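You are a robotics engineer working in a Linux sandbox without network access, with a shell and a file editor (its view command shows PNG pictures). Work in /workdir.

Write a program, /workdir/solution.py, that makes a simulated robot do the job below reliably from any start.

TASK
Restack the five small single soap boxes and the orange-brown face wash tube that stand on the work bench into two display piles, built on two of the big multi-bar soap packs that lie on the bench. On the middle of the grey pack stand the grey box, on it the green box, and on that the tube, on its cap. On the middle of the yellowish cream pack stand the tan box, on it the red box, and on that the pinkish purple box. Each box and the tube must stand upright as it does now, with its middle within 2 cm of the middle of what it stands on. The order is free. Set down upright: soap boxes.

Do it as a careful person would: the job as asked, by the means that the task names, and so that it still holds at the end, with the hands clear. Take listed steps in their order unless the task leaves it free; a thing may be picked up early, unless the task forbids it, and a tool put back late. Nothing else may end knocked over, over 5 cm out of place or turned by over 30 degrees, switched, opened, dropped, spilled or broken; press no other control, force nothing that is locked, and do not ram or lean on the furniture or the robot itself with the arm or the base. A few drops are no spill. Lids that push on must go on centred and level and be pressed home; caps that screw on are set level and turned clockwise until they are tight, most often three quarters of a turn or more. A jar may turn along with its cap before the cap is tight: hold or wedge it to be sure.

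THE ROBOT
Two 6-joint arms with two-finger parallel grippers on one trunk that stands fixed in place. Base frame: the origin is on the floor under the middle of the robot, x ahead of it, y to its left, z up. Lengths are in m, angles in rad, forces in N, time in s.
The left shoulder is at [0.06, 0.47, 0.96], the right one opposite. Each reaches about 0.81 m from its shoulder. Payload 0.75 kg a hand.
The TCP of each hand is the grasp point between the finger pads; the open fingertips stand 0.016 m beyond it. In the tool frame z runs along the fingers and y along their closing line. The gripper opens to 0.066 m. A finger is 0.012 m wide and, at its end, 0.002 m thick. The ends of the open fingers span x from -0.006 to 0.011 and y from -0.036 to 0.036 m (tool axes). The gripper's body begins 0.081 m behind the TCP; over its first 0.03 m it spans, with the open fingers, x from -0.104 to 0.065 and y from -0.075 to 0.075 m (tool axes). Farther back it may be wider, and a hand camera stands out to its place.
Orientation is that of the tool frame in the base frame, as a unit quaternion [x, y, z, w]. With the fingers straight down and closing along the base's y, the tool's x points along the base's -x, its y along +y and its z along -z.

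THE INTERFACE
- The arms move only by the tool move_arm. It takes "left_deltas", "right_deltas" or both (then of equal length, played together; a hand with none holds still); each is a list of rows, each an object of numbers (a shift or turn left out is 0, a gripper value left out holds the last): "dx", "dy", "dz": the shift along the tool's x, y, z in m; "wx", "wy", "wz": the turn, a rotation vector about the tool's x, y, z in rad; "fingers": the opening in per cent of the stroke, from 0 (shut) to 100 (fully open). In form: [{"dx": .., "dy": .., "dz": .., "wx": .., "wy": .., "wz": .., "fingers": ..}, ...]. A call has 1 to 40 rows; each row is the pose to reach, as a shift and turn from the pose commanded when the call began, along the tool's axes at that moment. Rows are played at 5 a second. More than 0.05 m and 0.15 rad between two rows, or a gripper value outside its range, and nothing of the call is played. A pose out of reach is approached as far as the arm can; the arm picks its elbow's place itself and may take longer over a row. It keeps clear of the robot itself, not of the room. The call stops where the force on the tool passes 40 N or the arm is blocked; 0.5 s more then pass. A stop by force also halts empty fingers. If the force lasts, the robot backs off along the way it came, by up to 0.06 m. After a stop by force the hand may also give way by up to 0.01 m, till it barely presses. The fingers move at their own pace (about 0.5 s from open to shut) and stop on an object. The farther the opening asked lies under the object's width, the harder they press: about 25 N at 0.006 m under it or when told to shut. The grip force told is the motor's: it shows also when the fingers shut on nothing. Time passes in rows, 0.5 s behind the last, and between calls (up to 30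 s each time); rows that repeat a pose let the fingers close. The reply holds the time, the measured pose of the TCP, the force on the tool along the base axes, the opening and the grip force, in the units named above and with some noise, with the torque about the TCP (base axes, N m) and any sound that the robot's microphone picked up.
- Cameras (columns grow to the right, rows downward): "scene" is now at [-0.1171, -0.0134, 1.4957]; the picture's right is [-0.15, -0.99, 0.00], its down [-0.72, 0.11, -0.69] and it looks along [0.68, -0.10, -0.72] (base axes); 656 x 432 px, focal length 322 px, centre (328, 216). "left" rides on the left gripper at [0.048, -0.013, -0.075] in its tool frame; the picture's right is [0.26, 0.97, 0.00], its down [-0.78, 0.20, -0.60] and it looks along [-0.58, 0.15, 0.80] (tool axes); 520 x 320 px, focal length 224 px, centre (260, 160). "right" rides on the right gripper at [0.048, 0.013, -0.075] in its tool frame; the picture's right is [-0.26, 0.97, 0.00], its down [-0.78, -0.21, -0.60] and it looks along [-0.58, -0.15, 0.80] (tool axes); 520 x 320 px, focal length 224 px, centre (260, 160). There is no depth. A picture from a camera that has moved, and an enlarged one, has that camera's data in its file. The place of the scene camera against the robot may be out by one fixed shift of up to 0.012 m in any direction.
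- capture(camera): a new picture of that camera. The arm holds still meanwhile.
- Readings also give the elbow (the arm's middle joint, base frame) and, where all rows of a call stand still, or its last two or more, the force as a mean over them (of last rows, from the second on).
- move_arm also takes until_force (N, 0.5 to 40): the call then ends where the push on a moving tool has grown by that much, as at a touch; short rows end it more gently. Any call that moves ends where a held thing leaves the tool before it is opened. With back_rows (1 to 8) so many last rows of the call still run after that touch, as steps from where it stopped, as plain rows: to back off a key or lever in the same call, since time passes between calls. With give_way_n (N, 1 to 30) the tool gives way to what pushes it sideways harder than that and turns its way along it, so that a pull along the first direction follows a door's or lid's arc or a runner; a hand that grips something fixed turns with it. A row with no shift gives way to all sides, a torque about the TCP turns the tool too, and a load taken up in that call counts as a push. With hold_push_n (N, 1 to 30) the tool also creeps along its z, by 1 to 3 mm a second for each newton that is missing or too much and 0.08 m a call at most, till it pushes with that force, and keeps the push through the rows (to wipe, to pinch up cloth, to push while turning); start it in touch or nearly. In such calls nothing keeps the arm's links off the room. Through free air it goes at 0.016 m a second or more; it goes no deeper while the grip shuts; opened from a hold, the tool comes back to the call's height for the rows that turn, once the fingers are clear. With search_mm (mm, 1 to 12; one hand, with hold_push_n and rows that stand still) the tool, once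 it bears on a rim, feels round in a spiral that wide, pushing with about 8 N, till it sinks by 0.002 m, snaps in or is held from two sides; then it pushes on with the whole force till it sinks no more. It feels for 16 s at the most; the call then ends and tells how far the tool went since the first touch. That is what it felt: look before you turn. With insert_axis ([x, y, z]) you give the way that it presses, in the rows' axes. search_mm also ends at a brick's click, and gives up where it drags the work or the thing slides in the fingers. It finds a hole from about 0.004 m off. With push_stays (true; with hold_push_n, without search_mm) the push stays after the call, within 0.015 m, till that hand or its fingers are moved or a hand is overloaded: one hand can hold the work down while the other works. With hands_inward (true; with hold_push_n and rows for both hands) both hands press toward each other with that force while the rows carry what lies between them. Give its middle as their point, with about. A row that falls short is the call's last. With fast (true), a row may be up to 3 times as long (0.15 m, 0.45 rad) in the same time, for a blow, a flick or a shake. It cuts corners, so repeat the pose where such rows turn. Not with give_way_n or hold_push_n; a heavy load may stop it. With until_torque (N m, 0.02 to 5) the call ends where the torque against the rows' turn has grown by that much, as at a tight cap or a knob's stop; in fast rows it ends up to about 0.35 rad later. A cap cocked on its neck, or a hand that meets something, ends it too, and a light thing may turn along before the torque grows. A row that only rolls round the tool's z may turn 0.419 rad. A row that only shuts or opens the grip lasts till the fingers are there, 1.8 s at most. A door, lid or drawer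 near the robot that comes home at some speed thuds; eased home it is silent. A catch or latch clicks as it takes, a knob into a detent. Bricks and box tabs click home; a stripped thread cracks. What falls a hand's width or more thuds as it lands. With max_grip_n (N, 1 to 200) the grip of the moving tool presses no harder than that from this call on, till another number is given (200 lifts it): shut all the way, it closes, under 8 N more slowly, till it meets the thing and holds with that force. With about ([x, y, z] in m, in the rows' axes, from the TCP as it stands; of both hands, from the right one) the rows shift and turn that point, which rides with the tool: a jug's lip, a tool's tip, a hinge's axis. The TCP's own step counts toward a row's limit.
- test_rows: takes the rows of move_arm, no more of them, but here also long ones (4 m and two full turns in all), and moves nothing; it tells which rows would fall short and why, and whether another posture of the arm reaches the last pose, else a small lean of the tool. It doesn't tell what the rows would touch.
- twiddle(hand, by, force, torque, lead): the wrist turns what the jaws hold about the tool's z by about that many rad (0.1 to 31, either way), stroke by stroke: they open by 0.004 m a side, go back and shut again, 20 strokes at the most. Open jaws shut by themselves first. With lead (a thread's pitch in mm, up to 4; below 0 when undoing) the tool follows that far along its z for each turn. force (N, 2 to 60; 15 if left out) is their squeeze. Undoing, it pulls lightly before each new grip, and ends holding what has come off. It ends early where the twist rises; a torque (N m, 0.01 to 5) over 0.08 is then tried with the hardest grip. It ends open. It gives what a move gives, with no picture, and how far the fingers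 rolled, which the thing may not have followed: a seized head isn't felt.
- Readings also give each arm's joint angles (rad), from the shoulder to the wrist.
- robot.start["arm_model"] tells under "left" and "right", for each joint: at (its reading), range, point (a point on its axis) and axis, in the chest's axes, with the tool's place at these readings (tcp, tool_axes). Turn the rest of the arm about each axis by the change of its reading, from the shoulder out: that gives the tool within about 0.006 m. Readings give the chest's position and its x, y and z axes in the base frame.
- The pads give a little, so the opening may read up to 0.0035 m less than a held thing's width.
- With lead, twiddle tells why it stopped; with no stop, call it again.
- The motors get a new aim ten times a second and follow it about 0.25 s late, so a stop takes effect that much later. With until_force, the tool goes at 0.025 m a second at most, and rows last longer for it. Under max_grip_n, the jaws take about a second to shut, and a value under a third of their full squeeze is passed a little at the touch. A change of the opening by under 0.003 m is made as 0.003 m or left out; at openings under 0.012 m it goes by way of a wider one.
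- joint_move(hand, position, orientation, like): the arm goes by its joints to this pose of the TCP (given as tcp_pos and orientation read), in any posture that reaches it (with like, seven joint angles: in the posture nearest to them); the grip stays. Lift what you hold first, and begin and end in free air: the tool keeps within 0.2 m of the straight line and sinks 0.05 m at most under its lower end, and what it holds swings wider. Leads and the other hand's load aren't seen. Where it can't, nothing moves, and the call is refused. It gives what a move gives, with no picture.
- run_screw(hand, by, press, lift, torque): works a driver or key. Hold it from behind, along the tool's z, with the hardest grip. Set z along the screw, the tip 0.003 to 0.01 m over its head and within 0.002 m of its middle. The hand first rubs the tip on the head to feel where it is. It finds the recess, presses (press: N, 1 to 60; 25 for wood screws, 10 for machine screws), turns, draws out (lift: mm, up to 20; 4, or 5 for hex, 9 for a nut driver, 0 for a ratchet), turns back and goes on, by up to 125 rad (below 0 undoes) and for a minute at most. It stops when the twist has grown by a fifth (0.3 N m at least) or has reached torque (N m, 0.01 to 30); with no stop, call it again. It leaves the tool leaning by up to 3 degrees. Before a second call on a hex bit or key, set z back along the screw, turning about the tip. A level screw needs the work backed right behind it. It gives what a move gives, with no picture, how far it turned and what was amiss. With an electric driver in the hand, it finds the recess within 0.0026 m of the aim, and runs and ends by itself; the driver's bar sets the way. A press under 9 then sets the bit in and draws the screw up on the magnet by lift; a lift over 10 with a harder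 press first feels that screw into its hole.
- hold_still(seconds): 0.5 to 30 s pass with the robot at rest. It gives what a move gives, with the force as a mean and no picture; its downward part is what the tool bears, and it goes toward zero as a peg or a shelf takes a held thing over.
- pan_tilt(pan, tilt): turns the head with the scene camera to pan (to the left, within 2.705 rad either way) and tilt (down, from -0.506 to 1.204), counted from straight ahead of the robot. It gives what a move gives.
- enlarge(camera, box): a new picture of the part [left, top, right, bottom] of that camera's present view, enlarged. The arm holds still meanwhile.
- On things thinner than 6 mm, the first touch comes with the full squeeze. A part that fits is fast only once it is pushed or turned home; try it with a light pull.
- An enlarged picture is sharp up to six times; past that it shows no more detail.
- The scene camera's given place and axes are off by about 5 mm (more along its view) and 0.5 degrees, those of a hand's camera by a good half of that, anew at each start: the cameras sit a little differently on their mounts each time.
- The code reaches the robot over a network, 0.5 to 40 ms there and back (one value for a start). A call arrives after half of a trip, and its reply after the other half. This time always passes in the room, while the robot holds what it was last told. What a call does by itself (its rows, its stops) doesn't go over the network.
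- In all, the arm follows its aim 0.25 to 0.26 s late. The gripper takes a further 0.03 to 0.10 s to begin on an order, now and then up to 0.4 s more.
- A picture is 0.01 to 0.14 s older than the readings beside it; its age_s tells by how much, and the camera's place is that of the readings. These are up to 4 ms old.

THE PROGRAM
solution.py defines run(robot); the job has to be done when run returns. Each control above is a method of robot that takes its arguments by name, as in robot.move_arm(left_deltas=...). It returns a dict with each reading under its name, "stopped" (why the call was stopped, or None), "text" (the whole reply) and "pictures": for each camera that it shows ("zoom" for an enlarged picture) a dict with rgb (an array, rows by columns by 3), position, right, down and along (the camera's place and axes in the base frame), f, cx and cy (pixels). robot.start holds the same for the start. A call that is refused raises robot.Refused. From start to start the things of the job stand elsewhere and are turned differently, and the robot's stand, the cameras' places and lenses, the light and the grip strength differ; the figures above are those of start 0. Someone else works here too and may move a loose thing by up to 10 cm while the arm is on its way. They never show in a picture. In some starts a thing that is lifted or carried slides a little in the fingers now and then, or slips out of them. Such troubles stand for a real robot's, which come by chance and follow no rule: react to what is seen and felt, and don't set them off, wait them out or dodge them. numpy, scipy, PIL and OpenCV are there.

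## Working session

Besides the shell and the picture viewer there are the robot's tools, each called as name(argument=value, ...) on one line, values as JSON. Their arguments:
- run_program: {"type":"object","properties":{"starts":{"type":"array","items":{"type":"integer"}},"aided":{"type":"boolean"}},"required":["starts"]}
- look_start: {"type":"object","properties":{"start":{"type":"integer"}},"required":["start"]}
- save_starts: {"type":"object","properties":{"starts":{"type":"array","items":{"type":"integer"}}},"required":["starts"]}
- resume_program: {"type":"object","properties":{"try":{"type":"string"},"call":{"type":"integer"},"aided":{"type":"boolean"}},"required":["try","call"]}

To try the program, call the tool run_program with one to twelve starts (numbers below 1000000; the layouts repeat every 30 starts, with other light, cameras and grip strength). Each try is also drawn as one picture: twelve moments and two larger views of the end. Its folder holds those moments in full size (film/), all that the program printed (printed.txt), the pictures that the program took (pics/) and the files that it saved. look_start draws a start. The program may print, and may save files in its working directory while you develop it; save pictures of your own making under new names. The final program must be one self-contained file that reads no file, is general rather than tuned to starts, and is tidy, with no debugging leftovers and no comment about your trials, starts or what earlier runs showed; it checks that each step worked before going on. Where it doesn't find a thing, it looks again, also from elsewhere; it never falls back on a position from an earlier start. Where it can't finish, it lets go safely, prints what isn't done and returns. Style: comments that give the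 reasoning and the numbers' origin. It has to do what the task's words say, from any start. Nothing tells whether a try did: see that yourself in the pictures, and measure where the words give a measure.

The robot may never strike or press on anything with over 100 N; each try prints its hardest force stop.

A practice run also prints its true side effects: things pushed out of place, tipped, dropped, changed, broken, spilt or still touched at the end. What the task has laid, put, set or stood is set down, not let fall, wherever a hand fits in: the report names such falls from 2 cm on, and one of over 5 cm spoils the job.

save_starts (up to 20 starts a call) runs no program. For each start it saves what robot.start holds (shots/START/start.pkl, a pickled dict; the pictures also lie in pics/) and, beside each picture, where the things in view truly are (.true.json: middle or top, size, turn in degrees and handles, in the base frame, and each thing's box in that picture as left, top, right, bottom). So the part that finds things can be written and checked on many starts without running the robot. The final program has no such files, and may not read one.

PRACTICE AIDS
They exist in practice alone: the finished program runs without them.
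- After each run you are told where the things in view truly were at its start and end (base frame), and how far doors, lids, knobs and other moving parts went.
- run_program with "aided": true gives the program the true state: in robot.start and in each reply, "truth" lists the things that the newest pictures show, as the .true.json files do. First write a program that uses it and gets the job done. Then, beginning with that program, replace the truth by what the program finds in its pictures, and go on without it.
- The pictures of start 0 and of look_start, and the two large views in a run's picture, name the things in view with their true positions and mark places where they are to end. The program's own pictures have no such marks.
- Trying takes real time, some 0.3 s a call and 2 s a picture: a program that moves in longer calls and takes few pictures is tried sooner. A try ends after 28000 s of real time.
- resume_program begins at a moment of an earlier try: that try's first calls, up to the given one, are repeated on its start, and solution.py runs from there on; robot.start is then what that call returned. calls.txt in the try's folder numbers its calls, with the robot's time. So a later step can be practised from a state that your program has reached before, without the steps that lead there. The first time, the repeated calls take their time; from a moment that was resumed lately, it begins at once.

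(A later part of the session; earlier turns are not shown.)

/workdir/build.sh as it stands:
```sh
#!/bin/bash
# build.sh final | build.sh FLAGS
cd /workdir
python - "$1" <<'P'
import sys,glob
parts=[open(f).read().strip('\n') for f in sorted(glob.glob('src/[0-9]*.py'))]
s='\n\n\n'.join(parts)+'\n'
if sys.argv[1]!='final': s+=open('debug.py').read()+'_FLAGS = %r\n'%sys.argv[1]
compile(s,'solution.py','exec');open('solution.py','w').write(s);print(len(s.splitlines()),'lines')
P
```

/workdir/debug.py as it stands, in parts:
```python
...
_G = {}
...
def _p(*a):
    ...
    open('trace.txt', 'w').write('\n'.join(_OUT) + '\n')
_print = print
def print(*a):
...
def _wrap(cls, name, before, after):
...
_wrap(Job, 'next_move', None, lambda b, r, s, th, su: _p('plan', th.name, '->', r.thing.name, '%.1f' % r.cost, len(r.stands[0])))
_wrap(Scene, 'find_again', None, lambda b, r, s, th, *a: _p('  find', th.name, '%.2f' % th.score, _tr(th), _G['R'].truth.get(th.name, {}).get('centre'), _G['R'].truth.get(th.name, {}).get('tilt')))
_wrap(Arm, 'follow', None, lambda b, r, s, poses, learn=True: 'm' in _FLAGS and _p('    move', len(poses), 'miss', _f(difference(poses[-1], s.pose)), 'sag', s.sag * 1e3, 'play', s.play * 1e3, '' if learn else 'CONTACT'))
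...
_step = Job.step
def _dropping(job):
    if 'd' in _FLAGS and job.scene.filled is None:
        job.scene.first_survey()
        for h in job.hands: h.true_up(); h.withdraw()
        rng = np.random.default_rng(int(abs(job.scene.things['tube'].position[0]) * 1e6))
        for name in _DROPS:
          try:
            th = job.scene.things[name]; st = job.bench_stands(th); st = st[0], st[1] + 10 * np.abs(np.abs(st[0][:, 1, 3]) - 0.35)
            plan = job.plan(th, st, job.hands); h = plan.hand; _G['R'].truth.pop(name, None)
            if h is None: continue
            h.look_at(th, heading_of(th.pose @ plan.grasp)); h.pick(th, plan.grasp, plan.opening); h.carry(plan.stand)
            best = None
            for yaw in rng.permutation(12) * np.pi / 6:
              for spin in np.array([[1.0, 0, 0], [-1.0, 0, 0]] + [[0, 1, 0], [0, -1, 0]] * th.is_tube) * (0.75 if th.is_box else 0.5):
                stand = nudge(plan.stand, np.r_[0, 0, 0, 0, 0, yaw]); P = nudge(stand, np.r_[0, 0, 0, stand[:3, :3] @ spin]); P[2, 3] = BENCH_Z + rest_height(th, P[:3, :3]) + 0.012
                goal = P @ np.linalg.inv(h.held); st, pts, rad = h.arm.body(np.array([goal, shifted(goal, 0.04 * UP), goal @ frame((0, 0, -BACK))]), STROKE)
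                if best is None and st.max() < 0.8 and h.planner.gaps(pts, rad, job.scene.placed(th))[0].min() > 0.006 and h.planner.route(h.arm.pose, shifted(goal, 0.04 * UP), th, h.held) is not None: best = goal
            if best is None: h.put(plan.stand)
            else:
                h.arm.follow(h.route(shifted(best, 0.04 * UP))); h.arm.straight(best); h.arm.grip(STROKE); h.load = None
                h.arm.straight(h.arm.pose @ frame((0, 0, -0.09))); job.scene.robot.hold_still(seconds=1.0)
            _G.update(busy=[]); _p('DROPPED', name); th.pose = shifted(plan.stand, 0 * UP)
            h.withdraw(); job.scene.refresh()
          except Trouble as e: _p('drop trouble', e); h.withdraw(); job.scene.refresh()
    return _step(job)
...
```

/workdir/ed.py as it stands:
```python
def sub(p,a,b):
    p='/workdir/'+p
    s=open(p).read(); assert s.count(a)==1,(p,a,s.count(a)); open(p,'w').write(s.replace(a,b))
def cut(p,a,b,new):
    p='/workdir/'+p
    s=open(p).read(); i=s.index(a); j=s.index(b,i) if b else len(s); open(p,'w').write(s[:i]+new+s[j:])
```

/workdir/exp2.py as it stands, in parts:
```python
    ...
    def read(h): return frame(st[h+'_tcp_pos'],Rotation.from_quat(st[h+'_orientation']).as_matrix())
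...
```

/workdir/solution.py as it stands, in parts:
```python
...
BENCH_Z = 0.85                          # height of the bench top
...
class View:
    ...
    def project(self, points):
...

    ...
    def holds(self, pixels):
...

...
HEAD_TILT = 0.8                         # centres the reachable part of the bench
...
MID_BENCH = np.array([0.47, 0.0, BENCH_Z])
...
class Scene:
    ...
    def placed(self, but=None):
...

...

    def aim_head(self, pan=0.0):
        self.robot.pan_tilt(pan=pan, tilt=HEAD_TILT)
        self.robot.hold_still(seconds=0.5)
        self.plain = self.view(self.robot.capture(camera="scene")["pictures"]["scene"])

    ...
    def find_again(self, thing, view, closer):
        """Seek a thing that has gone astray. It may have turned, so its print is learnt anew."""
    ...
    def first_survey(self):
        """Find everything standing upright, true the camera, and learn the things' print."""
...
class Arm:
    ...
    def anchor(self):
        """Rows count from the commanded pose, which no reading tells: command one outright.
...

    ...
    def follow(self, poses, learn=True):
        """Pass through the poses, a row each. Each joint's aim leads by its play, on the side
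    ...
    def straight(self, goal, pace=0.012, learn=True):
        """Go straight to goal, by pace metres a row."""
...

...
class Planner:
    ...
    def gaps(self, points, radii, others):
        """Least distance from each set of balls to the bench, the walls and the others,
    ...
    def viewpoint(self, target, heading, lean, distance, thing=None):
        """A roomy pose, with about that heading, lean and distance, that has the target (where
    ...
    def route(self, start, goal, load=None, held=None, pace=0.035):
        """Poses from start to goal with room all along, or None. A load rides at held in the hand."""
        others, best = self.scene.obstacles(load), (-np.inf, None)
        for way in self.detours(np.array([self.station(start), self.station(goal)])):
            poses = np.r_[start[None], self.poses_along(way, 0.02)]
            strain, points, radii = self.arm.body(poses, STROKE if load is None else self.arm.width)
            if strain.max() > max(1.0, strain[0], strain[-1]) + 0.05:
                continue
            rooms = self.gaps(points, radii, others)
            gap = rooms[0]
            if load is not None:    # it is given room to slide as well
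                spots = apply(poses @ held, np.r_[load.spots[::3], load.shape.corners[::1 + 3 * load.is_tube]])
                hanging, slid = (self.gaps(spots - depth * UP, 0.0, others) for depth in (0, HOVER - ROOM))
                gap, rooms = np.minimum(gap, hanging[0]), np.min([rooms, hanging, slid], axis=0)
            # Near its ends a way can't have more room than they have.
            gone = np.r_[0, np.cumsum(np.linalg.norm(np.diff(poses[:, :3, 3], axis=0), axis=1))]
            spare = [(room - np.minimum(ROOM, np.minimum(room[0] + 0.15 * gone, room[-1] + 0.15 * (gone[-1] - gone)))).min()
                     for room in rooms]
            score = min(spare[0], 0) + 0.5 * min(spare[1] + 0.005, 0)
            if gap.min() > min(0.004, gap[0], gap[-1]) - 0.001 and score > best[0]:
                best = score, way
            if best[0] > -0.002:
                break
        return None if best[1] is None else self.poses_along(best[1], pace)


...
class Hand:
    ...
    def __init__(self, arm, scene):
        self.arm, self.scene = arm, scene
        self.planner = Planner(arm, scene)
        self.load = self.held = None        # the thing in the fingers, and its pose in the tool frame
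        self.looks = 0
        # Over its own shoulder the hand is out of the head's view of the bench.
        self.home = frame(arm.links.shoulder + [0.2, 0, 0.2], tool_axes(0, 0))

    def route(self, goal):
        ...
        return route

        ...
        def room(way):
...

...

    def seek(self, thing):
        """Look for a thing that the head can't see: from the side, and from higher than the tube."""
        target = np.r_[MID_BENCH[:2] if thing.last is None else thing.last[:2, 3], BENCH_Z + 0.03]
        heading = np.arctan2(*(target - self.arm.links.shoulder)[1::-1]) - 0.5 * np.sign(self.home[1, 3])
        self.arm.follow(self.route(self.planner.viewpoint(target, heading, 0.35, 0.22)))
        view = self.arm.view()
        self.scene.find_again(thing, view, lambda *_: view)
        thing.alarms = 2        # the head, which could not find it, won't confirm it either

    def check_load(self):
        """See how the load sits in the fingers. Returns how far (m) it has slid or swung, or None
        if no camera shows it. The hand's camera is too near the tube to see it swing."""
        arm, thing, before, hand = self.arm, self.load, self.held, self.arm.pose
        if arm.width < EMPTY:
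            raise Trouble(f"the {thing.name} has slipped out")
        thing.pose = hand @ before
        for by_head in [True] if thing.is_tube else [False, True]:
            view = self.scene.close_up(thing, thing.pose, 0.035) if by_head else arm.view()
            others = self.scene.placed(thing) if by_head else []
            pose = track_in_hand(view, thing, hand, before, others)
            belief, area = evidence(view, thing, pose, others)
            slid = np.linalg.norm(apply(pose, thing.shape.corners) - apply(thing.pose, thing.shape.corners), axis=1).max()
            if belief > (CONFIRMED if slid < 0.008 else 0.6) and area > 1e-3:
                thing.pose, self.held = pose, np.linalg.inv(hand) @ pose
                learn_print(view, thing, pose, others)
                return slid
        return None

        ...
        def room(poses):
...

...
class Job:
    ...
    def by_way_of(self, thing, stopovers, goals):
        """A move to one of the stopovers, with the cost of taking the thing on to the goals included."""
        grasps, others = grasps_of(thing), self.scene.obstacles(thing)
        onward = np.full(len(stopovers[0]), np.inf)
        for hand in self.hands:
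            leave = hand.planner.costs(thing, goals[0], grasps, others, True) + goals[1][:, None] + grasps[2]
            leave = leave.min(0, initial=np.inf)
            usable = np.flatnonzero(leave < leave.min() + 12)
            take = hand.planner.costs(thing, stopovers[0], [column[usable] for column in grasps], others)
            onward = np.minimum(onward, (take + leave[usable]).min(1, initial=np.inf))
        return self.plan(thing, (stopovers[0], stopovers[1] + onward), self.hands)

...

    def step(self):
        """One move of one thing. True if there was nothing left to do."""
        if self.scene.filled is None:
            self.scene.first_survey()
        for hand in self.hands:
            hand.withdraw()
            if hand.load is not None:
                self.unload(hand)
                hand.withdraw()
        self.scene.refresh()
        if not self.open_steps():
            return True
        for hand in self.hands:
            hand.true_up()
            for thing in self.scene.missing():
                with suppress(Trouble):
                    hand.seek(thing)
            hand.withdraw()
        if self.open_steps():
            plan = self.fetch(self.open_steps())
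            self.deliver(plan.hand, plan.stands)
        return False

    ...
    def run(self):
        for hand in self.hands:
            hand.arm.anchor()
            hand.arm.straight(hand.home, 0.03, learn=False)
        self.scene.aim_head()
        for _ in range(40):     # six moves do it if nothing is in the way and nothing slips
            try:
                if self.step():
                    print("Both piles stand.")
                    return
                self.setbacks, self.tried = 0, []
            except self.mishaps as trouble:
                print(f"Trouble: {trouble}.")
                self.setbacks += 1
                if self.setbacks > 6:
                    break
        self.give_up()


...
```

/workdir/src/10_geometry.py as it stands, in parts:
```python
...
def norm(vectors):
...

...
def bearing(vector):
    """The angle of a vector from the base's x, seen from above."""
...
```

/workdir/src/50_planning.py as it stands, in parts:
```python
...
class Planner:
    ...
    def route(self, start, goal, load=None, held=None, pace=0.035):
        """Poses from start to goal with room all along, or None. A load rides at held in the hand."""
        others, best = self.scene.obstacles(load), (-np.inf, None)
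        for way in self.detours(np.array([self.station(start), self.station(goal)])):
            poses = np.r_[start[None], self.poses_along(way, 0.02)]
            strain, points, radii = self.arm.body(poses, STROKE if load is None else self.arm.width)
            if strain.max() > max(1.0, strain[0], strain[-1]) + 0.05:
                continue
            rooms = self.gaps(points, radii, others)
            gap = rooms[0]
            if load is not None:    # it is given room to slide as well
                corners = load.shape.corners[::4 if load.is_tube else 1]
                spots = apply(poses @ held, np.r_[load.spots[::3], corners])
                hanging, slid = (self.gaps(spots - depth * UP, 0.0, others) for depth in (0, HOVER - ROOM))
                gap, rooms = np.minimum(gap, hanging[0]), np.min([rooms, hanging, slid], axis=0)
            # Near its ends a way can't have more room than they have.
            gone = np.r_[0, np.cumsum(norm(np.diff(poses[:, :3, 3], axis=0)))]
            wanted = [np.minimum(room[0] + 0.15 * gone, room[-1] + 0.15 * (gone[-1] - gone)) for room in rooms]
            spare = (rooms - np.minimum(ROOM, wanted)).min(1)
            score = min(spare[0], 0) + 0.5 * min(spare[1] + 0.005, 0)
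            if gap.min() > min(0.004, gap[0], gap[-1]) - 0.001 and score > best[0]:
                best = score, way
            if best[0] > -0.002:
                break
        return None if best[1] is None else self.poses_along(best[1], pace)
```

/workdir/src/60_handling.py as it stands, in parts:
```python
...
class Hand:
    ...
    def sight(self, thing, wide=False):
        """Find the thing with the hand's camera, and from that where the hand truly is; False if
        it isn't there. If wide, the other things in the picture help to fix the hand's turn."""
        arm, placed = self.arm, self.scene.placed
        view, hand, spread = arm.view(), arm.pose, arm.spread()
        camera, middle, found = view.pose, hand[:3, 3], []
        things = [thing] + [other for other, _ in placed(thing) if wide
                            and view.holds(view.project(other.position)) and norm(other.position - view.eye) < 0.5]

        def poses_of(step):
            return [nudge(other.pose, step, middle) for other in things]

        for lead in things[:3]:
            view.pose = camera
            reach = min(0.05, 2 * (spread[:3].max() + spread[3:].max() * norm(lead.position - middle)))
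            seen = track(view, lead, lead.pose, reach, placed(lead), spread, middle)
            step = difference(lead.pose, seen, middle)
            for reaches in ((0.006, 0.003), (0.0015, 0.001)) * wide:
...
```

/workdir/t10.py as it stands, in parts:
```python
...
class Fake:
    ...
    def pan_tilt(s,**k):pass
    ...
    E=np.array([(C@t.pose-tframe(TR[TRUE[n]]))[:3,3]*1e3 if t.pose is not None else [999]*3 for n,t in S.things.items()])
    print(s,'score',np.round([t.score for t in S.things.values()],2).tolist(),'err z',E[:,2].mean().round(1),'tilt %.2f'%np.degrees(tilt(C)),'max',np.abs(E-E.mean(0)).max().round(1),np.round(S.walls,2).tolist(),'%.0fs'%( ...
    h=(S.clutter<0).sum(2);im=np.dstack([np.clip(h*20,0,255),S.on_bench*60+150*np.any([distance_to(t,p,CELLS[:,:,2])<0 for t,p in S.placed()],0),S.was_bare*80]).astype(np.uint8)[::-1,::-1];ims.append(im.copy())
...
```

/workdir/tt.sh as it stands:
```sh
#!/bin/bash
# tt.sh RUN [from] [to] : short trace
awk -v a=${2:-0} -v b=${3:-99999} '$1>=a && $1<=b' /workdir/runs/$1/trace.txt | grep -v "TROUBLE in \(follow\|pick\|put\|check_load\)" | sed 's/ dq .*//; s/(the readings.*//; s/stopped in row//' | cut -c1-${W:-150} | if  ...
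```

```bash
cd /workdir && python - <<'P'
from ed import *
G,PI,T,S,A,M,PL,H,J=('src/'+n+'.py' for n in '10_geometry 20_pictures 30_things 35_scene 40_arm 42_motion 50_planning 60_handling 70_job'.split())
sub(PL,"""            wanted = [np.minimum(room[0] + 0.15 * gone, room[-1] + 0.15 * (gone[-1] - gone)) for room in rooms]
""","""            wanted = np.minimum(rooms[:, :1] + 0.15 * gone, rooms[:, -1:] + 0.15 * (gone[-1] - gone))
""")
sub(PL,"            rooms = self.gaps(points, radii, others)\n","            rooms = np.array(self.gaps(points, radii, others))\n")
sub(H,"""        things = [thing] + [other for other, _ in placed(thing) if wide
                            and view.holds(view.project(other.position)) and norm(other.position - view.eye) < 0.5]
""","""        things = [thing] + [other for other, _ in placed(thing) if wide
                            and norm(other.position - view.eye) < 0.5
                            and view.holds(view.project(other.position))]
""")
cut(H,"    def seek(","    def check_load(",'''    def seek(self, thing):
        """Look for a thing that the head can't see, from higher than the tube and each time from
        another side. For one that was never seen, the hand goes over its half of the bench."""
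        shoulder = self.arm.links.shoulder
        swing, y = np.sign(shoulder[1]) * np.array([(-0.5, 0.1), (0.5, 0.3), (0.0, 0.5)][self.seeks % 3])
        self.seeks += 1
        place = (MID_BENCH[0], y) if thing.last is None else thing.last[:2, 3]
        target = np.r_[place, BENCH_Z + 0.03]
        outlook = self.planner.viewpoint(target, bearing(target - shoulder) + swing, 0.35, 0.22)
        self.arm.follow(self.route(outlook))
        view = self.arm.view()
        self.scene.find_again(thing, view, lambda *_: view)
        thing.alarms = 2        # the head, which could not find it, won't confirm it either

''')
sub(H,"        self.looks = 0\n","        self.looks = self.seeks = 0         # how often it has looked to true itself up, and to seek\n")
sub(S,"""    def aim_head(self, pan=0.0):
        self.robot.pan_tilt(pan=pan, tilt=HEAD_TILT)
""","""    def aim_head(self):
        self.robot.pan_tilt(pan=0.0, tilt=HEAD_TILT)
""")
sub(J,"""    def step(self):
        \"\"\"One move of one thing. True if there was nothing left to do.\"\"\"
        if self.scene.filled is None:
            self.scene.first_survey()
""","""    def begin(self):
        \"\"\"Draw the hands out of the head's view, high over everything, and find the things.\"\"\"
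        for hand in self.hands:
            hand.arm.anchor()
            hand.arm.straight(hand.home, 0.03, learn=False)
        self.scene.aim_head()
        self.scene.first_survey()

    def step(self):
        \"\"\"One move of one thing. True if there was nothing left to do.\"\"\"
        if self.scene.filled is None:
            self.begin()
""")
sub(J,"""        for hand in self.hands:
            hand.arm.anchor()
            hand.arm.straight(hand.home, 0.03, learn=False)
        self.scene.aim_head()
        for _ in range(40):""","""        for _ in range(40):""")
sub('debug.py',"        job.scene.first_survey()\n","        job.begin()\n")
sub('debug.py',"_wrap(Scene, 'find_again', None, lambda b, r, s, th, *a: _p('  find', th.name, '%.2f' % th.score,","_wrap(globals(), 'recognise', None, lambda b, r, *a: _G.setdefault('sc', []).append(r[0]))\n_wrap(Scene, 'find_again', lambda *a: _G.update(sc=[0]), lambda b, r, s, th, *a: _p('  find', th.name, '%.2f' % max(_G['sc']), 'known' if th.way_up_known else 'UNKNOWN',")
sub('debug.py',"""def _dropping(job):
""","""def _dropping(job):
    try: return _dropping_(job)
    except Trouble: raise
    except Exception: _p('BUG', _tb.format_exc()); _print(_tb.format_exc()); raise
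def _dropping_(job):
""")
sub('t10.py',"'score',np.round([t.score for t in S.things.values()],2).tolist(),","")
P
cat > unused.py <<'P'
import ast,re,sys
s=open('solution.py').read(); t=ast.parse(s)
names=[n.id for n in ast.walk(t) if isinstance(n,ast.Name) and isinstance(n.ctx,ast.Load)]+[n.attr for n in ast.walk(t) if isinstance(n,ast.Attribute) and isinstance(n.ctx,ast.Load)]
import builtins
defined=set(dir(builtins))
for n in ast.walk(t):
    if isinstance(n,(ast.FunctionDef,ast.ClassDef)):
        defined.add(n.name)
        if n.name not in names and not n.name.startswith('__'): print('unused def',n.name)
    if isinstance(n,ast.Attribute) and isinstance(n.ctx,ast.Store) and n.attr not in names: print('unused attr',n.attr)
    if isinstance(n,ast.alias):
        defined.add(n.asname or n.name)
        if (n.asname or n.name) not in names: print('unused import',n.name)
for n in t.body:
    if isinstance(n,ast.Assign):
        for x in ast.walk(n):
            if isinstance(x,ast.Name) and isinstance(x.ctx,ast.Store):
                defined.add(x.id)
                if x.id not in names: print('unused const',x.id)
fs=[n for n in t.body if isinstance(n,ast.FunctionDef)]+[m for n in t.body if isinstance(n,ast.ClassDef) for m in n.body if isinstance(m,ast.FunctionDef)]
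top={n.name for n in t.body if isinstance(n,(ast.FunctionDef,ast.ClassDef))}
for f in fs:
    st={x.id for x in ast.walk(f) if isinstance(x,ast.Name) and isinstance(x.ctx,ast.Store)}|{x.arg for x in ast.walk(f) if isinstance(x,ast.arg)}|{x.name for x in ast.walk(f) if isinstance(x,ast.ExceptHandler)}
    ld={x.id for x in ast.walk(f) if isinstance(x,ast.Name) and isinstance(x.ctx,ast.Load)}
    if st-ld-{'_','self',None}: print(f.name,'unused',st-ld-{'_','self',None})
    if ld-st-defined: print(f.name,'UNDEFINED',ld-st-defined)
    if st&top: print(f.name,'shadows',st&top)
P
./build.sh final; python unused.py; export OMP_NUM_THREADS=1 OPENBLAS_NUM_THREADS=1;  (python t10.py > a.txt 2>&1 &) ; python t12.py 0 2 3 17 22 2>&1; sleep 10; cat a.txt
```

```text
2021 lines
 0 tan  r> 22  2.4|red  r> 29  3.4|purp r> 45  1.1|grey l> 29  9.1|gree l> 37  2.0|tube l> 67  4.2 20s
 2 tan  r> 37  2.3|grey l> 15  8.8|gree l> 15  0.8|red  r_ 15  3.1|red  r> 45  0.8|purp r_  7  8.3|purp r> 52  1.2|tube l> 59 23.1 34s
 3 grey l> 45  1.9|gree l> 52  0.9|tan  r_ 15  4.8|tan  r> 59  3.5|red  r> 59  5.1|purp r_ 22 28.3|purp r> 67  7.2|tube l> 67  3.0 18s
17 tan  r> 45  1.8|red  r> 45  1.4|purp r> 52  2.9|tube l_ 52  4.4|grey l> 59  5.5|gree l> 59  7.1|tube l> 82  8.2 35s
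22 grey l> 52  1.6|tan  l> 59  4.6|gree l> 45  1.0|red  r> 59  9.1|purp r> 67 11.0|tube l> 59  3.1 10s
0 err z -0.4 tilt 0.04 max 0.5 [-0.86, 0.67] 10s
1 err z 0.5 tilt 0.12 max 1.0 [-0.73, 0.79] 9s
2 err z 0.7 tilt 0.14 max 0.6 [-0.83, 0.69] 8s
3 err z -0.0 tilt 0.07 max 0.9 [-0.73, 0.79] 8s
4 err z 0.3 tilt 0.14 max 0.9 [-0.83, 0.69] 8s
5 err z -1.0 tilt 0.22 max 1.4 [-0.83, 0.7] 8s
6 err z -0.3 tilt 0.11 max 0.6 [-0.83, 0.71] 8s
7 err z 0.4 tilt 0.10 max 0.8 [-0.82, 0.72] 8s
8 err z -0.7 tilt 0.08 max 0.9 [-0.88, 0.64] 8s
9 err z 1.0 tilt 0.09 max 0.7 [-0.77, 0.75] 8s
10 err z -0.4 tilt 0.16 max 0.4 [-0.68, 0.84] 8s
11 err z 0.3 tilt 0.11 max 0.9 [-0.78, 0.74] 8s
```

```bash
cd /workdir && ./build.sh x
```

```text
2139 lines
```

run_program(starts=[80,81,83,84,85,86], aided=true)

```text
start 80: the program ran to its end; ended at 415 s after 410 calls; force stops 0; side effects: none; picture: runs/020_start80/film.png
truly, at the start (base frame, m): menthol soap box middle [0.388, 0.182, 0.882], turned 90.0 degrees; dusty rose soap pack middle [0.586, 0.09, 0.879], turned 96.0 degrees; shea soap box middle [0.428, -0.148, 0.882], turned 90.0 degrees; dusty lemon soap pack middle [0.565, -0.074, 0.878], turned 95.0 degrees; aloe soap box middle [0.357, 0.335, 0.882], turned 90.0 degrees; tulsi soap box middle [0.418, -0.293, 0.882], turned 90.0 degrees; honey soap box middle [0.544, -0.299, 0.882], turned 90.0 degrees; clay face wash tube middle [0.474, 0.455, 0.935], turned -107.0 degrees
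truly, at the end (base frame, m): menthol soap box middle [0.586, 0.088, 0.941], turned -39.0 degrees; dusty rose soap pack middle [0.586, 0.09, 0.879], turned 96.0 degrees; shea soap box middle [0.566, -0.074, 0.938], turned -106.0 degrees; dusty lemon soap pack middle [0.565, -0.074, 0.878], turned 95.0 degrees; aloe soap box middle [0.591, 0.089, 1.005], turned -47.0 degrees; tulsi soap box middle [0.57, -0.075, 1.002], turned -106.0 degrees; honey soap box middle [0.565, -0.073, 1.066], turned 44.0 degrees; clay face wash tube middle [0.595, 0.09, 1.122], turned 118.0 degrees
truly, parts that move: stamp's sprung foot slides from 0 (shut) to 12 (open) mm: -0 at the start, -0 to -0 on the way, -0 at the end; scan key slides from 0 (shut) to 2 (open) mm: -0 at the start, -0 to -0 on the way, -0 at the end; print key slides from 0 (shut) to 2 (open) mm: -0 at the start, -0 to -0 on the way, -0 at the end; kitchen scale tare button slides from 0 (shut) to 2 (open) mm: -0 at the start, -0 to -0 on the way, -0 at the end; spray bottle trigger turns from 0 (shut) to 20 (open) degrees: -0 at the start, -0 to -0 on the way, -0 at the end; label printer lid turns from 0 (shut) to 105 (open) degrees: -0 at the start, -0 to -0 on the way, -0 at the end; top pedestal drawer slides from 0 (shut) to 455 (open) mm: 0 at the start, 0 to 0 on the way, 0 at the end
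Both piles stand.

start 81: the program ran to its end; ended at 399 s after 418 calls; force stops 0; side effects: none; picture: runs/020_start81/film.png
truly, at the start (base frame, m): menthol soap box middle [0.386, 0.194, 0.882], turned 90.0 degrees; dusty rose soap pack middle [0.527, 0.169, 0.879], turned -8.0 degrees; shea soap box middle [0.405, -0.063, 0.882], turned 90.0 degrees; dusty lemon soap pack middle [0.53, -0.021, 0.878], turned 44.0 degrees; aloe soap box middle [0.474, 0.326, 0.882], turned 90.0 degrees; tulsi soap box middle [0.357, -0.207, 0.882], turned 90.0 degrees; honey soap box middle [0.521, -0.309, 0.882], turned 90.0 degrees; clay face wash tube middle [0.578, 0.317, 0.935], turned 174.0 degrees
truly, at the end (base frame, m): menthol soap box middle [0.529, 0.168, 0.941], turned -52.0 degrees; dusty rose soap pack middle [0.527, 0.169, 0.879], turned -8.0 degrees; shea soap box middle [0.532, -0.019, 0.938], turned -107.0 degrees; dusty lemon soap pack middle [0.53, -0.021, 0.878], turned 44.0 degrees; aloe soap box middle [0.534, 0.168, 1.005], turned 120.0 degrees; tulsi soap box middle [0.536, -0.019, 1.002], turned 66.0 degrees; honey soap box middle [0.539, -0.019, 1.066], turned 44.0 degrees; clay face wash tube middle [0.535, 0.168, 1.122], turned -158.0 degrees
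truly, parts that move: stamp's sprung foot slides from 0 (shut) to 12 (open) mm: -0 at the start, -0 to -0 on the way, -0 at the end; scan key slides from 0 (shut) to 2 (open) mm: -0 at the start, -0 to -0 on the way, -0 at the end; label printer lid turns from 0 (shut) to 105 (open) degrees: -0 at the start, -0 to -0 on the way, -0 at the end; top pedestal drawer slides from 0 (shut) to 455 (open) mm: 0 at the start, 0 to 0 on the way, 0 at the end; print key slides from 0 (shut) to 2 (open) mm: -0 at the start, -0 to -0 on the way, -0 at the end; kitchen scale tare button slides from 0 (shut) to 2 (open) mm: -0 at the start, -0 to -0 on the way, -0 at the end; spray bottle trigger turns from 0 (shut) to 20 (open) degrees: -0 at the start, -0 to -0 on the way, -0 at the end
Both piles stand.

start 83: the program ran to its end; ended at 349 s after 370 calls; force stops 0; side effects: none; picture: runs/020_start83/film.png
truly, at the start (base frame, m): menthol soap box middle [0.366, 0.178, 0.882], turned 90.0 degrees; dusty rose soap pack middle [0.477, 0.152, 0.879], turned -75.0 degrees; shea soap box middle [0.315, -0.067, 0.882], turned 90.0 degrees; dusty lemon soap pack middle [0.507, -0.181, 0.878], turned -166.0 degrees; aloe soap box middle [0.484, 0.362, 0.882], turned 90.0 degrees; tulsi soap box middle [0.413, -0.179, 0.882], turned 90.0 degrees; honey soap box middle [0.384, -0.332, 0.882], turned 90.0 degrees; clay face wash tube middle [0.421, 0.473, 0.935], turned -127.0 degrees
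truly, at the end (base frame, m): menthol soap box middle [0.477, 0.15, 0.941], turned 82.0 degrees; dusty rose soap pack middle [0.477, 0.152, 0.879], turned -75.0 degrees; shea soap box middle [0.508, -0.181, 0.938], turned 59.0 degrees; dusty lemon soap pack middle [0.507, -0.181, 0.878], turned -166.0 degrees; aloe soap box middle [0.477, 0.149, 1.005], turned -90.0 degrees; tulsi soap box middle [0.508, -0.181, 1.002], turned -144.0 degrees; honey soap box middle [0.511, -0.182, 1.066], turned 36.0 degrees; clay face wash tube middle [0.479, 0.15, 1.122], turned 106.0 degrees
truly, parts that move: stamp's sprung foot slides from 0 (shut) to 12 (open) mm: -0 at the start, -0 to -0 on the way, -0 at the end; print key slides from 0 (shut) to 2 (open) mm: -0 at the start, -0 to -0 on the way, -0 at the end; scan key slides from 0 (shut) to 2 (open) mm: -0 at the start, -0 to -0 on the way, -0 at the end; kitchen scale tare button slides from 0 (shut) to 2 (open) mm: -0 at the start, -0 to -0 on the way, -0 at the end; spray bottle trigger turns from 0 (shut) to 20 (open) degrees: -0 at the start, -0 to -0 on the way, -0 at the end; top pedestal drawer slides from 0 (shut) to 455 (open) mm: 0 at the start, 0 to 0 on the way, 0 at the end
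Both piles stand.

start 84: the program ran to its end; ended at 435 s after 468 calls; force stops 0; side effects: none; picture: runs/020_start84/film.png
truly, at the start (base frame, m): menthol soap box middle [0.369, 0.105, 0.882], turned 90.0 degrees; dusty rose soap pack middle [0.589, 0.122, 0.879], turned -21.0 degrees; shea soap box middle [0.374, -0.098, 0.882], turned 90.0 degrees; dusty lemon soap pack middle [0.495, -0.106, 0.878], turned 47.0 degrees; aloe soap box middle [0.471, 0.129, 0.882], turned 90.0 degrees; tulsi soap box middle [0.432, -0.306, 0.882], turned 90.0 degrees; honey soap box middle [0.529, -0.315, 0.882], turned 90.0 degrees; clay face wash tube middle [0.439, 0.356, 0.935], turned -144.0 degrees
truly, at the end (base frame, m): menthol soap box middle [0.59, 0.121, 0.941], turned 122.0 degrees; dusty rose soap pack middle [0.589, 0.122, 0.879], turned -21.0 degrees; shea soap box middle [0.498, -0.103, 0.938], turned 91.0 degrees; dusty lemon soap pack middle [0.495, -0.106, 0.878], turned 47.0 degrees; aloe soap box middle [0.595, 0.121, 1.005], turned 129.0 degrees; tulsi soap box middle [0.499, -0.102, 1.002], turned -95.0 degrees; honey soap box middle [0.504, -0.102, 1.066], turned 84.0 degrees; clay face wash tube middle [0.597, 0.12, 1.122], turned 116.0 degrees
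truly, parts that move: stamp's sprung foot slides from 0 (shut) to 12 (open) mm: -0 at the start, -0 to -0 on the way, -0 at the end; scan key slides from 0 (shut) to 2 (open) mm: -0 at the start, -0 to -0 on the way, -0 at the end; spray bottle trigger turns from 0 (shut) to 20 (open) degrees: -0 at the start, -0 to -0 on the way, -0 at the end; kitchen scale tare button slides from 0 (shut) to 2 (open) mm: -0 at the start, -0 to -0 on the way, -0 at the end; print key slides from 0 (shut) to 2 (open) mm: -0 at the start, -0 to -0 on the way, -0 at the end; top pedestal drawer slides from 0 (shut) to 455 (open) mm: 0 at the start, 0 to 0 on the way, 0 at the end
Trouble: the grey box is no longer where it was.
Both piles stand.

start 85: the program ran to its end; ended at 340 s after 361 calls; force stops 0; side effects: none; picture: runs/020_start85/film.png
truly, at the start (base frame, m): menthol soap box middle [0.376, 0.251, 0.882], turned 90.0 degrees; dusty rose soap pack middle [0.535, 0.276, 0.879], turned 134.0 degrees; shea soap box middle [0.363, -0.015, 0.882], turned 90.0 degrees; dusty lemon soap pack middle [0.493, 0.006, 0.878], turned 153.0 degrees; aloe soap box middle [0.318, 0.373, 0.882], turned 90.0 degrees; tulsi soap box middle [0.413, -0.204, 0.882], turned 90.0 degrees; honey soap box middle [0.475, -0.37, 0.882], turned 90.0 degrees; clay face wash tube middle [0.475, 0.433, 0.935], turned 81.0 degrees; shelf care card middle [0.62, -0.17, 0.85], turned -90.0 degrees
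truly, at the end (base frame, m): menthol soap box middle [0.535, 0.274, 0.941], turned 179.0 degrees; dusty rose soap pack middle [0.535, 0.276, 0.879], turned 134.0 degrees; shea soap box middle [0.495, 0.007, 0.938], turned 94.0 degrees; dusty lemon soap pack middle [0.493, 0.006, 0.878], turned 153.0 degrees; aloe soap box middle [0.539, 0.271, 1.005], turned -1.0 degrees; tulsi soap box middle [0.497, 0.008, 1.002], turned 78.0 degrees; honey soap box middle [0.499, 0.008, 1.066], turned -117.0 degrees; clay face wash tube middle [0.539, 0.271, 1.122], turned 118.0 degrees
truly, parts that move: stamp's sprung foot slides from 0 (shut) to 12 (open) mm: -0 at the start, -0 to -0 on the way, -0 at the end; scan key slides from 0 (shut) to 2 (open) mm: -0 at the start, -0 to -0 on the way, -0 at the end; print key slides from 0 (shut) to 2 (open) mm: -0 at the start, -0 to -0 on the way, -0 at the end; spray bottle trigger turns from 0 (shut) to 20 (open) degrees: -0 at the start, -0 to -0 on the way, -0 at the end; kitchen scale tare button slides from 0 (shut) to 2 (open) mm: -0 at the start, -0 to -0 on the way, -0 at the end; top pedestal drawer slides from 0 (shut) to 455 (open) mm: 0 at the start, 0 to 0 on the way, 0 at the end; label printer lid turns from 0 (shut) to 105 (open) degrees: -0 at the start, -0 to -0 on the way, -0 at the end
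Both piles stand.

start 86: the program ran to its end; ended at 393 s after 422 calls; force stops 0; side effects: none; picture: runs/020_start86/film.png
truly, at the start (base frame, m): menthol soap box middle [0.46, 0.196, 0.882], turned 90.0 degrees; dusty rose soap pack middle [0.635, 0.232, 0.879], turned 96.0 degrees; shea soap box middle [0.434, 0.044, 0.882], turned 90.0 degrees; dusty lemon soap pack middle [0.508, -0.129, 0.878], turned -110.0 degrees; aloe soap box middle [0.564, 0.349, 0.882], turned 90.0 degrees; tulsi soap box middle [0.523, -0.293, 0.882], turned 90.0 degrees; honey soap box middle [0.578, -0.428, 0.882], turned 90.0 degrees; clay face wash tube middle [0.555, 0.445, 0.935], turned 158.0 degrees
truly, at the end (base frame, m): menthol soap box middle [0.636, 0.231, 0.941], turned 119.0 degrees; dusty rose soap pack middle [0.635, 0.232, 0.879], turned 96.0 degrees; shea soap box middle [0.511, -0.128, 0.938], turned 77.0 degrees; dusty lemon soap pack middle [0.508, -0.129, 0.878], turned -110.0 degrees; aloe soap box middle [0.635, 0.23, 1.005], turned -60.0 degrees; tulsi soap box middle [0.512, -0.127, 1.002], turned 63.0 degrees; honey soap box middle [0.515, -0.127, 1.066], turned 55.0 degrees; clay face wash tube middle [0.635, 0.231, 1.122], turned 128.0 degrees
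truly, parts that move: stamp's sprung foot slides from 0 (shut) to 12 (open) mm: -0 at the start, -0 to -0 on the way, -0 at the end; spray bottle trigger turns from 0 (shut) to 20 (open) degrees: -0 at the start, -0 to -0 on the way, -0 at the end; print key slides from 0 (shut) to 2 (open) mm: -0 at the start, -0 to -0 on the way, -0 at the end; scan key slides from 0 (shut) to 2 (open) mm: -0 at the start, -0 to -0 on the way, -0 at the end; top pedestal drawer slides from 0 (shut) to 455 (open) mm: 0 at the start, 0 to 0 on the way, 0 at the end; label printer lid turns from 0 (shut) to 105 (open) degrees: -0 at the start, -0 to -0 on the way, -0 at the end
Both piles stand.
```

```bash
cd /workdir && cat > odd.sh <<'P'
#!/bin/bash
# odd.sh RUNPREFIX : the unusual lines of each run
for d in /workdir/runs/$1_*; do r=$(basename $d); echo == $r; W=130 /workdir/tt.sh $r | grep -v " plan \|PUT\|still .* b\(0.[5-9]\|1\)\|PICK\|SAYS Both\|real" | awk '/truth/{k=$5$6; if(k==p){next}; p=k} {print}' | head -${N:-14}; grep "  load" $d/trace.txt | awk '{o=$0; gsub(/[\[\]|]/," "); if (($4^2+$5^2+$6^2)>25 || $7^2+$8^2+$9^2>25) print o}' | cut -c1-120; grep "  sight" $d/trace.txt | grep -v dq | awk '{o=$0; sub(/.*\[/,""); gsub(/[\[\]|]/," "); if (($1^2+$2^2+$3^2)>25) print o}' | cut -c1-120; done
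P
chmod +x odd.sh; ./odd.sh 020
```

```text
== 020_start80
== 020_start81
385 371.4   load [-1.5 0.1 -0.2|4.7 0.4 2.7] b0.78 a88 w50.7 err [ 0.2 -1.9  2. ] tilt 1/0.2
390 374.8   load [0.1 -0.2 -1.0|-4.9 -0.5 -2.8] b0.78 a78 w50.7 err [-0.8 -0.9  1.9] tilt 0/0.1
396 380.5   load [0.4 0.2 1.0|5.9 -0.0 3.4] b0.70 a80 w50.7 err [-0.2 -1.1  1.4] tilt 0/0.3
== 020_start83
== 020_start84
191 180.3   still grey box b0.15 a90 err [ 0.8 -0.  -0.5] tilt 0/0.0
191 180.3 SAYS Trouble: the grey box is no longer where it was.
199 180.3   still grey box b0.15 a92 err [ 0.8 -0.  -0.5] tilt 0/0.0
222 180.3   find grey box 0.81 known err [ 1.7  0.2 -1.3] tilt 0/0.0 [0.59, 0.121, 0.941] 0
421 391.4   still tube b0.39 a13 err [-0.2  0.7  0. ] tilt 0/0.0
272 251.9   load [7.9 0.2 5.6|-0.0 -6.9 0.1] b1.03 a18 w36.2 err [-0.7  0.9  0.5] tilt 6/6.2
== 020_start85
 76  85.2   load [1.9 -0.9 6.8|0.0 1.1 -0.0] b0.97 a51 w36.3 err [-0.3 -0.4 -0.3] tilt 1/1.1
169 171.1   load [1.0 0.7 5.1|0.0 -0.1 -0.0] b1.05 a49 w36.3 err [ 1.   0.7 -0.8] tilt 0/0.6
== 020_start86
```

run_program(starts=[87,88,89,90,91,94], aided=true)

```text
start 87: the program ran to its end; ended at 344 s after 360 calls; force stops 0; side effects: none; picture: runs/021_start87/film.png
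truly, at the start (base frame, m): menthol soap box middle [0.395, 0.155, 0.882], turned 90.0 degrees; dusty rose soap pack middle [0.582, 0.115, 0.879], turned 146.0 degrees; shea soap box middle [0.437, -0.051, 0.882], turned 90.0 degrees; dusty lemon soap pack middle [0.585, -0.14, 0.878], turned 166.0 degrees; aloe soap box middle [0.474, 0.25, 0.882], turned 90.0 degrees; tulsi soap box middle [0.455, -0.267, 0.882], turned 90.0 degrees; honey soap box middle [0.532, -0.429, 0.882], turned 90.0 degrees; clay face wash tube middle [0.564, 0.373, 0.935], turned 109.0 degrees
truly, at the end (base frame, m): menthol soap box middle [0.582, 0.112, 0.941], turned 146.0 degrees; dusty rose soap pack middle [0.582, 0.115, 0.879], turned 146.0 degrees; shea soap box middle [0.586, -0.139, 0.938], turned 53.0 degrees; dusty lemon soap pack middle [0.585, -0.14, 0.878], turned 166.0 degrees; aloe soap box middle [0.584, 0.113, 1.005], turned 147.0 degrees; tulsi soap box middle [0.588, -0.138, 1.002], turned 53.0 degrees; honey soap box middle [0.589, -0.135, 1.066], turned 52.0 degrees; clay face wash tube middle [0.582, 0.112, 1.122], turned 109.0 degrees
truly, parts that move: stamp's sprung foot slides from 0 (shut) to 12 (open) mm: -0 at the start, -0 to -0 on the way, -0 at the end; spray bottle trigger turns from 0 (shut) to 20 (open) degrees: -0 at the start, -0 to -0 on the way, -0 at the end; kitchen scale tare button slides from 0 (shut) to 2 (open) mm: -0 at the start, -0 to -0 on the way, -0 at the end; scan key slides from 0 (shut) to 2 (open) mm: -0 at the start, -0 to -0 on the way, -0 at the end; print key slides from 0 (shut) to 2 (open) mm: -0 at the start, -0 to -0 on the way, -0 at the end; label printer lid turns from 0 (shut) to 105 (open) degrees: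 -0 at the start, -0 to -0 on the way, -0 at the end; top pedestal drawer slides from 0 (shut) to 455 (open) mm: 0 at the start, 0 to 0 on the way, 0 at the end
Both piles stand.

start 88: the program ran to its end; ended at 334 s after 367 calls; force stops 0; side effects: none; picture: runs/021_start88/film.png
truly, at the start (base frame, m): menthol soap box middle [0.416, 0.216, 0.882], turned 90.0 degrees; dusty rose soap pack middle [0.519, 0.265, 0.879], turned -8.0 degrees; shea soap box middle [0.338, -0.17, 0.882], turned 90.0 degrees; dusty lemon soap pack middle [0.477, 0.026, 0.878], turned -107.0 degrees; aloe soap box middle [0.391, 0.385, 0.882], turned 90.0 degrees; tulsi soap box middle [0.413, -0.235, 0.882], turned 90.0 degrees; honey soap box middle [0.354, -0.3, 0.882], turned 90.0 degrees; clay face wash tube middle [0.538, 0.518, 0.935], turned -77.0 degrees; dusty aqua soap pack middle [0.67, 0.1, 0.878], turned 90.0 degrees
truly, at the end (base frame, m): menthol soap box middle [0.521, 0.263, 0.941], turned 128.0 degrees; dusty rose soap pack middle [0.519, 0.265, 0.879], turned -8.0 degrees; shea soap box middle [0.477, 0.026, 0.938], turned 81.0 degrees; dusty lemon soap pack middle [0.477, 0.026, 0.878], turned -107.0 degrees; aloe soap box middle [0.523, 0.264, 1.005], turned -59.0 degrees; tulsi soap box middle [0.472, 0.028, 1.002], turned -121.0 degrees; honey soap box middle [0.474, 0.028, 1.066], turned -122.0 degrees; clay face wash tube middle [0.522, 0.264, 1.122], turned -67.0 degrees
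truly, parts that move: stamp's sprung foot slides from 0 (shut) to 12 (open) mm: -0 at the start, -0 to -0 on the way, -0 at the end; scan key slides from 0 (shut) to 2 (open) mm: -0 at the start, -0 to -0 on the way, -0 at the end; spray bottle trigger turns from 0 (shut) to 20 (open) degrees: -0 at the start, -0 to -0 on the way, -0 at the end; kitchen scale tare button slides from 0 (shut) to 2 (open) mm: -0 at the start, -0 to -0 on the way, -0 at the end; top pedestal drawer slides from 0 (shut) to 455 (open) mm: 0 at the start, 0 to 0 on the way, 0 at the end
Both piles stand.

start 89: the program ran to its end; ended at 338 s after 378 calls; force stops 0; side effects: none; picture: runs/021_start89/film.png
truly, at the start (base frame, m): menthol soap box middle [0.358, 0.176, 0.882], turned 90.0 degrees; dusty rose soap pack middle [0.461, 0.042, 0.879], turned 96.0 degrees; shea soap box middle [0.362, -0.134, 0.882], turned 90.0 degrees; dusty lemon soap pack middle [0.504, -0.097, 0.878], turned 141.0 degrees; aloe soap box middle [0.495, 0.183, 0.882], turned 90.0 degrees; tulsi soap box middle [0.475, -0.313, 0.882], turned 90.0 degrees; honey soap box middle [0.5, -0.431, 0.882], turned 90.0 degrees; clay face wash tube middle [0.517, 0.458, 0.935], turned -116.0 degrees
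truly, at the end (base frame, m): menthol soap box middle [0.459, 0.039, 0.941], turned 96.0 degrees; dusty rose soap pack middle [0.461, 0.042, 0.879], turned 96.0 degrees; shea soap box middle [0.507, -0.095, 0.938], turned 66.0 degrees; dusty lemon soap pack middle [0.504, -0.097, 0.878], turned 141.0 degrees; aloe soap box middle [0.463, 0.04, 1.005], turned 90.0 degrees; tulsi soap box middle [0.51, -0.095, 1.002], turned -115.0 degrees; honey soap box middle [0.513, -0.095, 1.066], turned -130.0 degrees; clay face wash tube middle [0.467, 0.04, 1.122], turned 94.0 degrees
truly, parts that move: stamp's sprung foot slides from 0 (shut) to 12 (open) mm: -0 at the start, -0 to -0 on the way, -0 at the end; scan key slides from 0 (shut) to 2 (open) mm: -0 at the start, -0 to -0 on the way, -0 at the end; label printer lid turns from 0 (shut) to 105 (open) degrees: -0 at the start, -0 to -0 on the way, -0 at the end; print key slides from 0 (shut) to 2 (open) mm: -0 at the start, -0 to -0 on the way, -0 at the end; kitchen scale tare button slides from 0 (shut) to 2 (open) mm: -0 at the start, -0 to -0 on the way, -0 at the end; spray bottle trigger turns from 0 (shut) to 20 (open) degrees: -0 at the start, -0 to -0 on the way, -0 at the end; top pedestal drawer slides from 0 (shut) to 455 (open) mm: 0 at the start, 0 to 0 on the way, 0 at the end
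Both piles stand.

start 90: the program ran to its end; ended at 346 s after 366 calls; force stops 0; side effects: none; picture: runs/021_start90/film.png
truly, at the start (base frame, m): menthol soap box middle [0.377, -0.016, 0.882], turned 90.0 degrees; dusty rose soap pack middle [0.574, 0.137, 0.879], turned 41.0 degrees; shea soap box middle [0.471, -0.322, 0.882], turned 90.0 degrees; dusty lemon soap pack middle [0.536, -0.131, 0.878], turned 138.0 degrees; aloe soap box middle [0.446, 0.018, 0.882], turned 90.0 degrees; tulsi soap box middle [0.564, -0.326, 0.882], turned 90.0 degrees; honey soap box middle [0.436, -0.502, 0.882], turned 90.0 degrees; clay face wash tube middle [0.486, 0.326, 0.935], turned -5.0 degrees
truly, at the end (base frame, m): menthol soap box middle [0.577, 0.138, 0.941], turned 139.0 degrees; dusty rose soap pack middle [0.574, 0.137, 0.879], turned 41.0 degrees; shea soap box middle [0.539, -0.129, 0.938], turned 63.0 degrees; dusty lemon soap pack middle [0.536, -0.131, 0.878], turned 138.0 degrees; aloe soap box middle [0.581, 0.14, 1.005], turned 124.0 degrees; tulsi soap box middle [0.543, -0.129, 1.002], turned 56.0 degrees; honey soap box middle [0.549, -0.13, 1.066], turned -116.0 degrees; clay face wash tube middle [0.586, 0.141, 1.122], turned 26.0 degrees
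truly, parts that move: stamp's sprung foot slides from 0 (shut) to 12 (open) mm: -0 at the start, -0 to -0 on the way, -0 at the end; scan key slides from 0 (shut) to 2 (open) mm: -0 at the start, -0 to -0 on the way, -0 at the end; kitchen scale tare button slides from 0 (shut) to 2 (open) mm: -0 at the start, -0 to -0 on the way, -0 at the end; spray bottle trigger turns from 0 (shut) to 20 (open) degrees: -0 at the start, -0 to -0 on the way, -0 at the end; print key slides from 0 (shut) to 2 (open) mm: -0 at the start, -0 to -0 on the way, -0 at the end; top pedestal drawer slides from 0 (shut) to 455 (open) mm: 0 at the start, 0 to 0 on the way, 0 at the end
Both piles stand.

start 91: the program ran to its end; ended at 324 s after 368 calls; force stops 0; side effects: none; picture: runs/021_start91/film.png
truly, at the start (base frame, m): menthol soap box middle [0.385, 0.236, 0.882], turned 90.0 degrees; dusty rose soap pack middle [0.476, 0.096, 0.879], turned 117.0 degrees; shea soap box middle [0.388, -0.039, 0.882], turned 90.0 degrees; dusty lemon soap pack middle [0.5, -0.134, 0.878], turned 3.0 degrees; aloe soap box middle [0.528, 0.317, 0.882], turned 90.0 degrees; tulsi soap box middle [0.4, -0.205, 0.882], turned 90.0 degrees; honey soap box middle [0.4, -0.32, 0.882], turned 90.0 degrees; clay face wash tube middle [0.528, 0.401, 0.935], turned -170.0 degrees; dusty aqua soap pack middle [0.67, 0.1, 0.878], turned 90.0 degrees
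truly, at the end (base frame, m): menthol soap box middle [0.477, 0.093, 0.941], turned 73.0 degrees; dusty rose soap pack middle [0.476, 0.096, 0.879], turned 117.0 degrees; shea soap box middle [0.502, -0.132, 0.938], turned 62.0 degrees; dusty lemon soap pack middle [0.5, -0.134, 0.878], turned 3.0 degrees; aloe soap box middle [0.478, 0.093, 1.005], turned -84.0 degrees; tulsi soap box middle [0.505, -0.131, 1.002], turned 47.0 degrees; honey soap box middle [0.509, -0.132, 1.066], turned 55.0 degrees; clay face wash tube middle [0.479, 0.092, 1.122], turned 105.0 degrees
truly, parts that move: stamp's sprung foot slides from 0 (shut) to 12 (open) mm: -0 at the start, -0 to -0 on the way, -0 at the end; kitchen scale tare button slides from 0 (shut) to 2 (open) mm: -0 at the start, -0 to -0 on the way, -0 at the end; scan key slides from 0 (shut) to 2 (open) mm: -0 at the start, -0 to -0 on the way, -0 at the end; spray bottle trigger turns from 0 (shut) to 20 (open) degrees: -0 at the start, -0 to -0 on the way, -0 at the end; print key slides from 0 (shut) to 2 (open) mm: -0 at the start, -0 to -0 on the way, -0 at the end; top pedestal drawer slides from 0 (shut) to 455 (open) mm: 0 at the start, 0 to 0 on the way, 0 at the end
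Both piles stand.

start 94: the program ran to its end; ended at 377 s after 416 calls; force stops 0; side effects: none; picture: runs/021_start94/film.png
truly, at the start (base frame, m): menthol soap box middle [0.386, 0.065, 0.882], turned 90.0 degrees; dusty rose soap pack middle [0.505, 0.027, 0.879], turned -88.0 degrees; shea soap box middle [0.424, -0.087, 0.882], turned 90.0 degrees; dusty lemon soap pack middle [0.541, -0.184, 0.878], turned -107.0 degrees; aloe soap box middle [0.437, 0.328, 0.882], turned 90.0 degrees; tulsi soap box middle [0.428, -0.288, 0.882], turned 90.0 degrees; honey soap box middle [0.498, -0.336, 0.882], turned 90.0 degrees; clay face wash tube middle [0.564, 0.428, 0.935], turned -179.0 degrees
truly, at the end (base frame, m): menthol soap box middle [0.506, 0.025, 0.941], turned 92.0 degrees; dusty rose soap pack middle [0.505, 0.027, 0.879], turned -88.0 degrees; shea soap box middle [0.543, -0.183, 0.938], turned 66.0 degrees; dusty lemon soap pack middle [0.541, -0.184, 0.878], turned -107.0 degrees; aloe soap box middle [0.507, 0.024, 1.005], turned -72.0 degrees; tulsi soap box middle [0.545, -0.182, 1.002], turned -114.0 degrees; honey soap box middle [0.548, -0.182, 1.066], turned 43.0 degrees; clay face wash tube middle [0.508, 0.023, 1.122], turned 38.0 degrees
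truly, parts that move: stamp's sprung foot slides from 0 (shut) to 12 (open) mm: -0 at the start, -0 to -0 on the way, -0 at the end; kitchen scale tare button slides from 0 (shut) to 2 (open) mm: -0 at the start, -0 to -0 on the way, -0 at the end; scan key slides from 0 (shut) to 2 (open) mm: -0 at the start, -0 to -0 on the way, -0 at the end; spray bottle trigger turns from 0 (shut) to 20 (open) degrees: -0 at the start, -0 to -0 on the way, -0 at the end; print key slides from 0 (shut) to 2 (open) mm: -0 at the start, -0 to -0 on the way, -0 at the end; top pedestal drawer slides from 0 (shut) to 455 (open) mm: 0 at the start, 0 to 0 on the way, 0 at the end
Trouble: the right arm fell short (stopped in row 10 (right hand): the held thing left the tool; the commanded pose is now the measured one).
Both piles stand.
```

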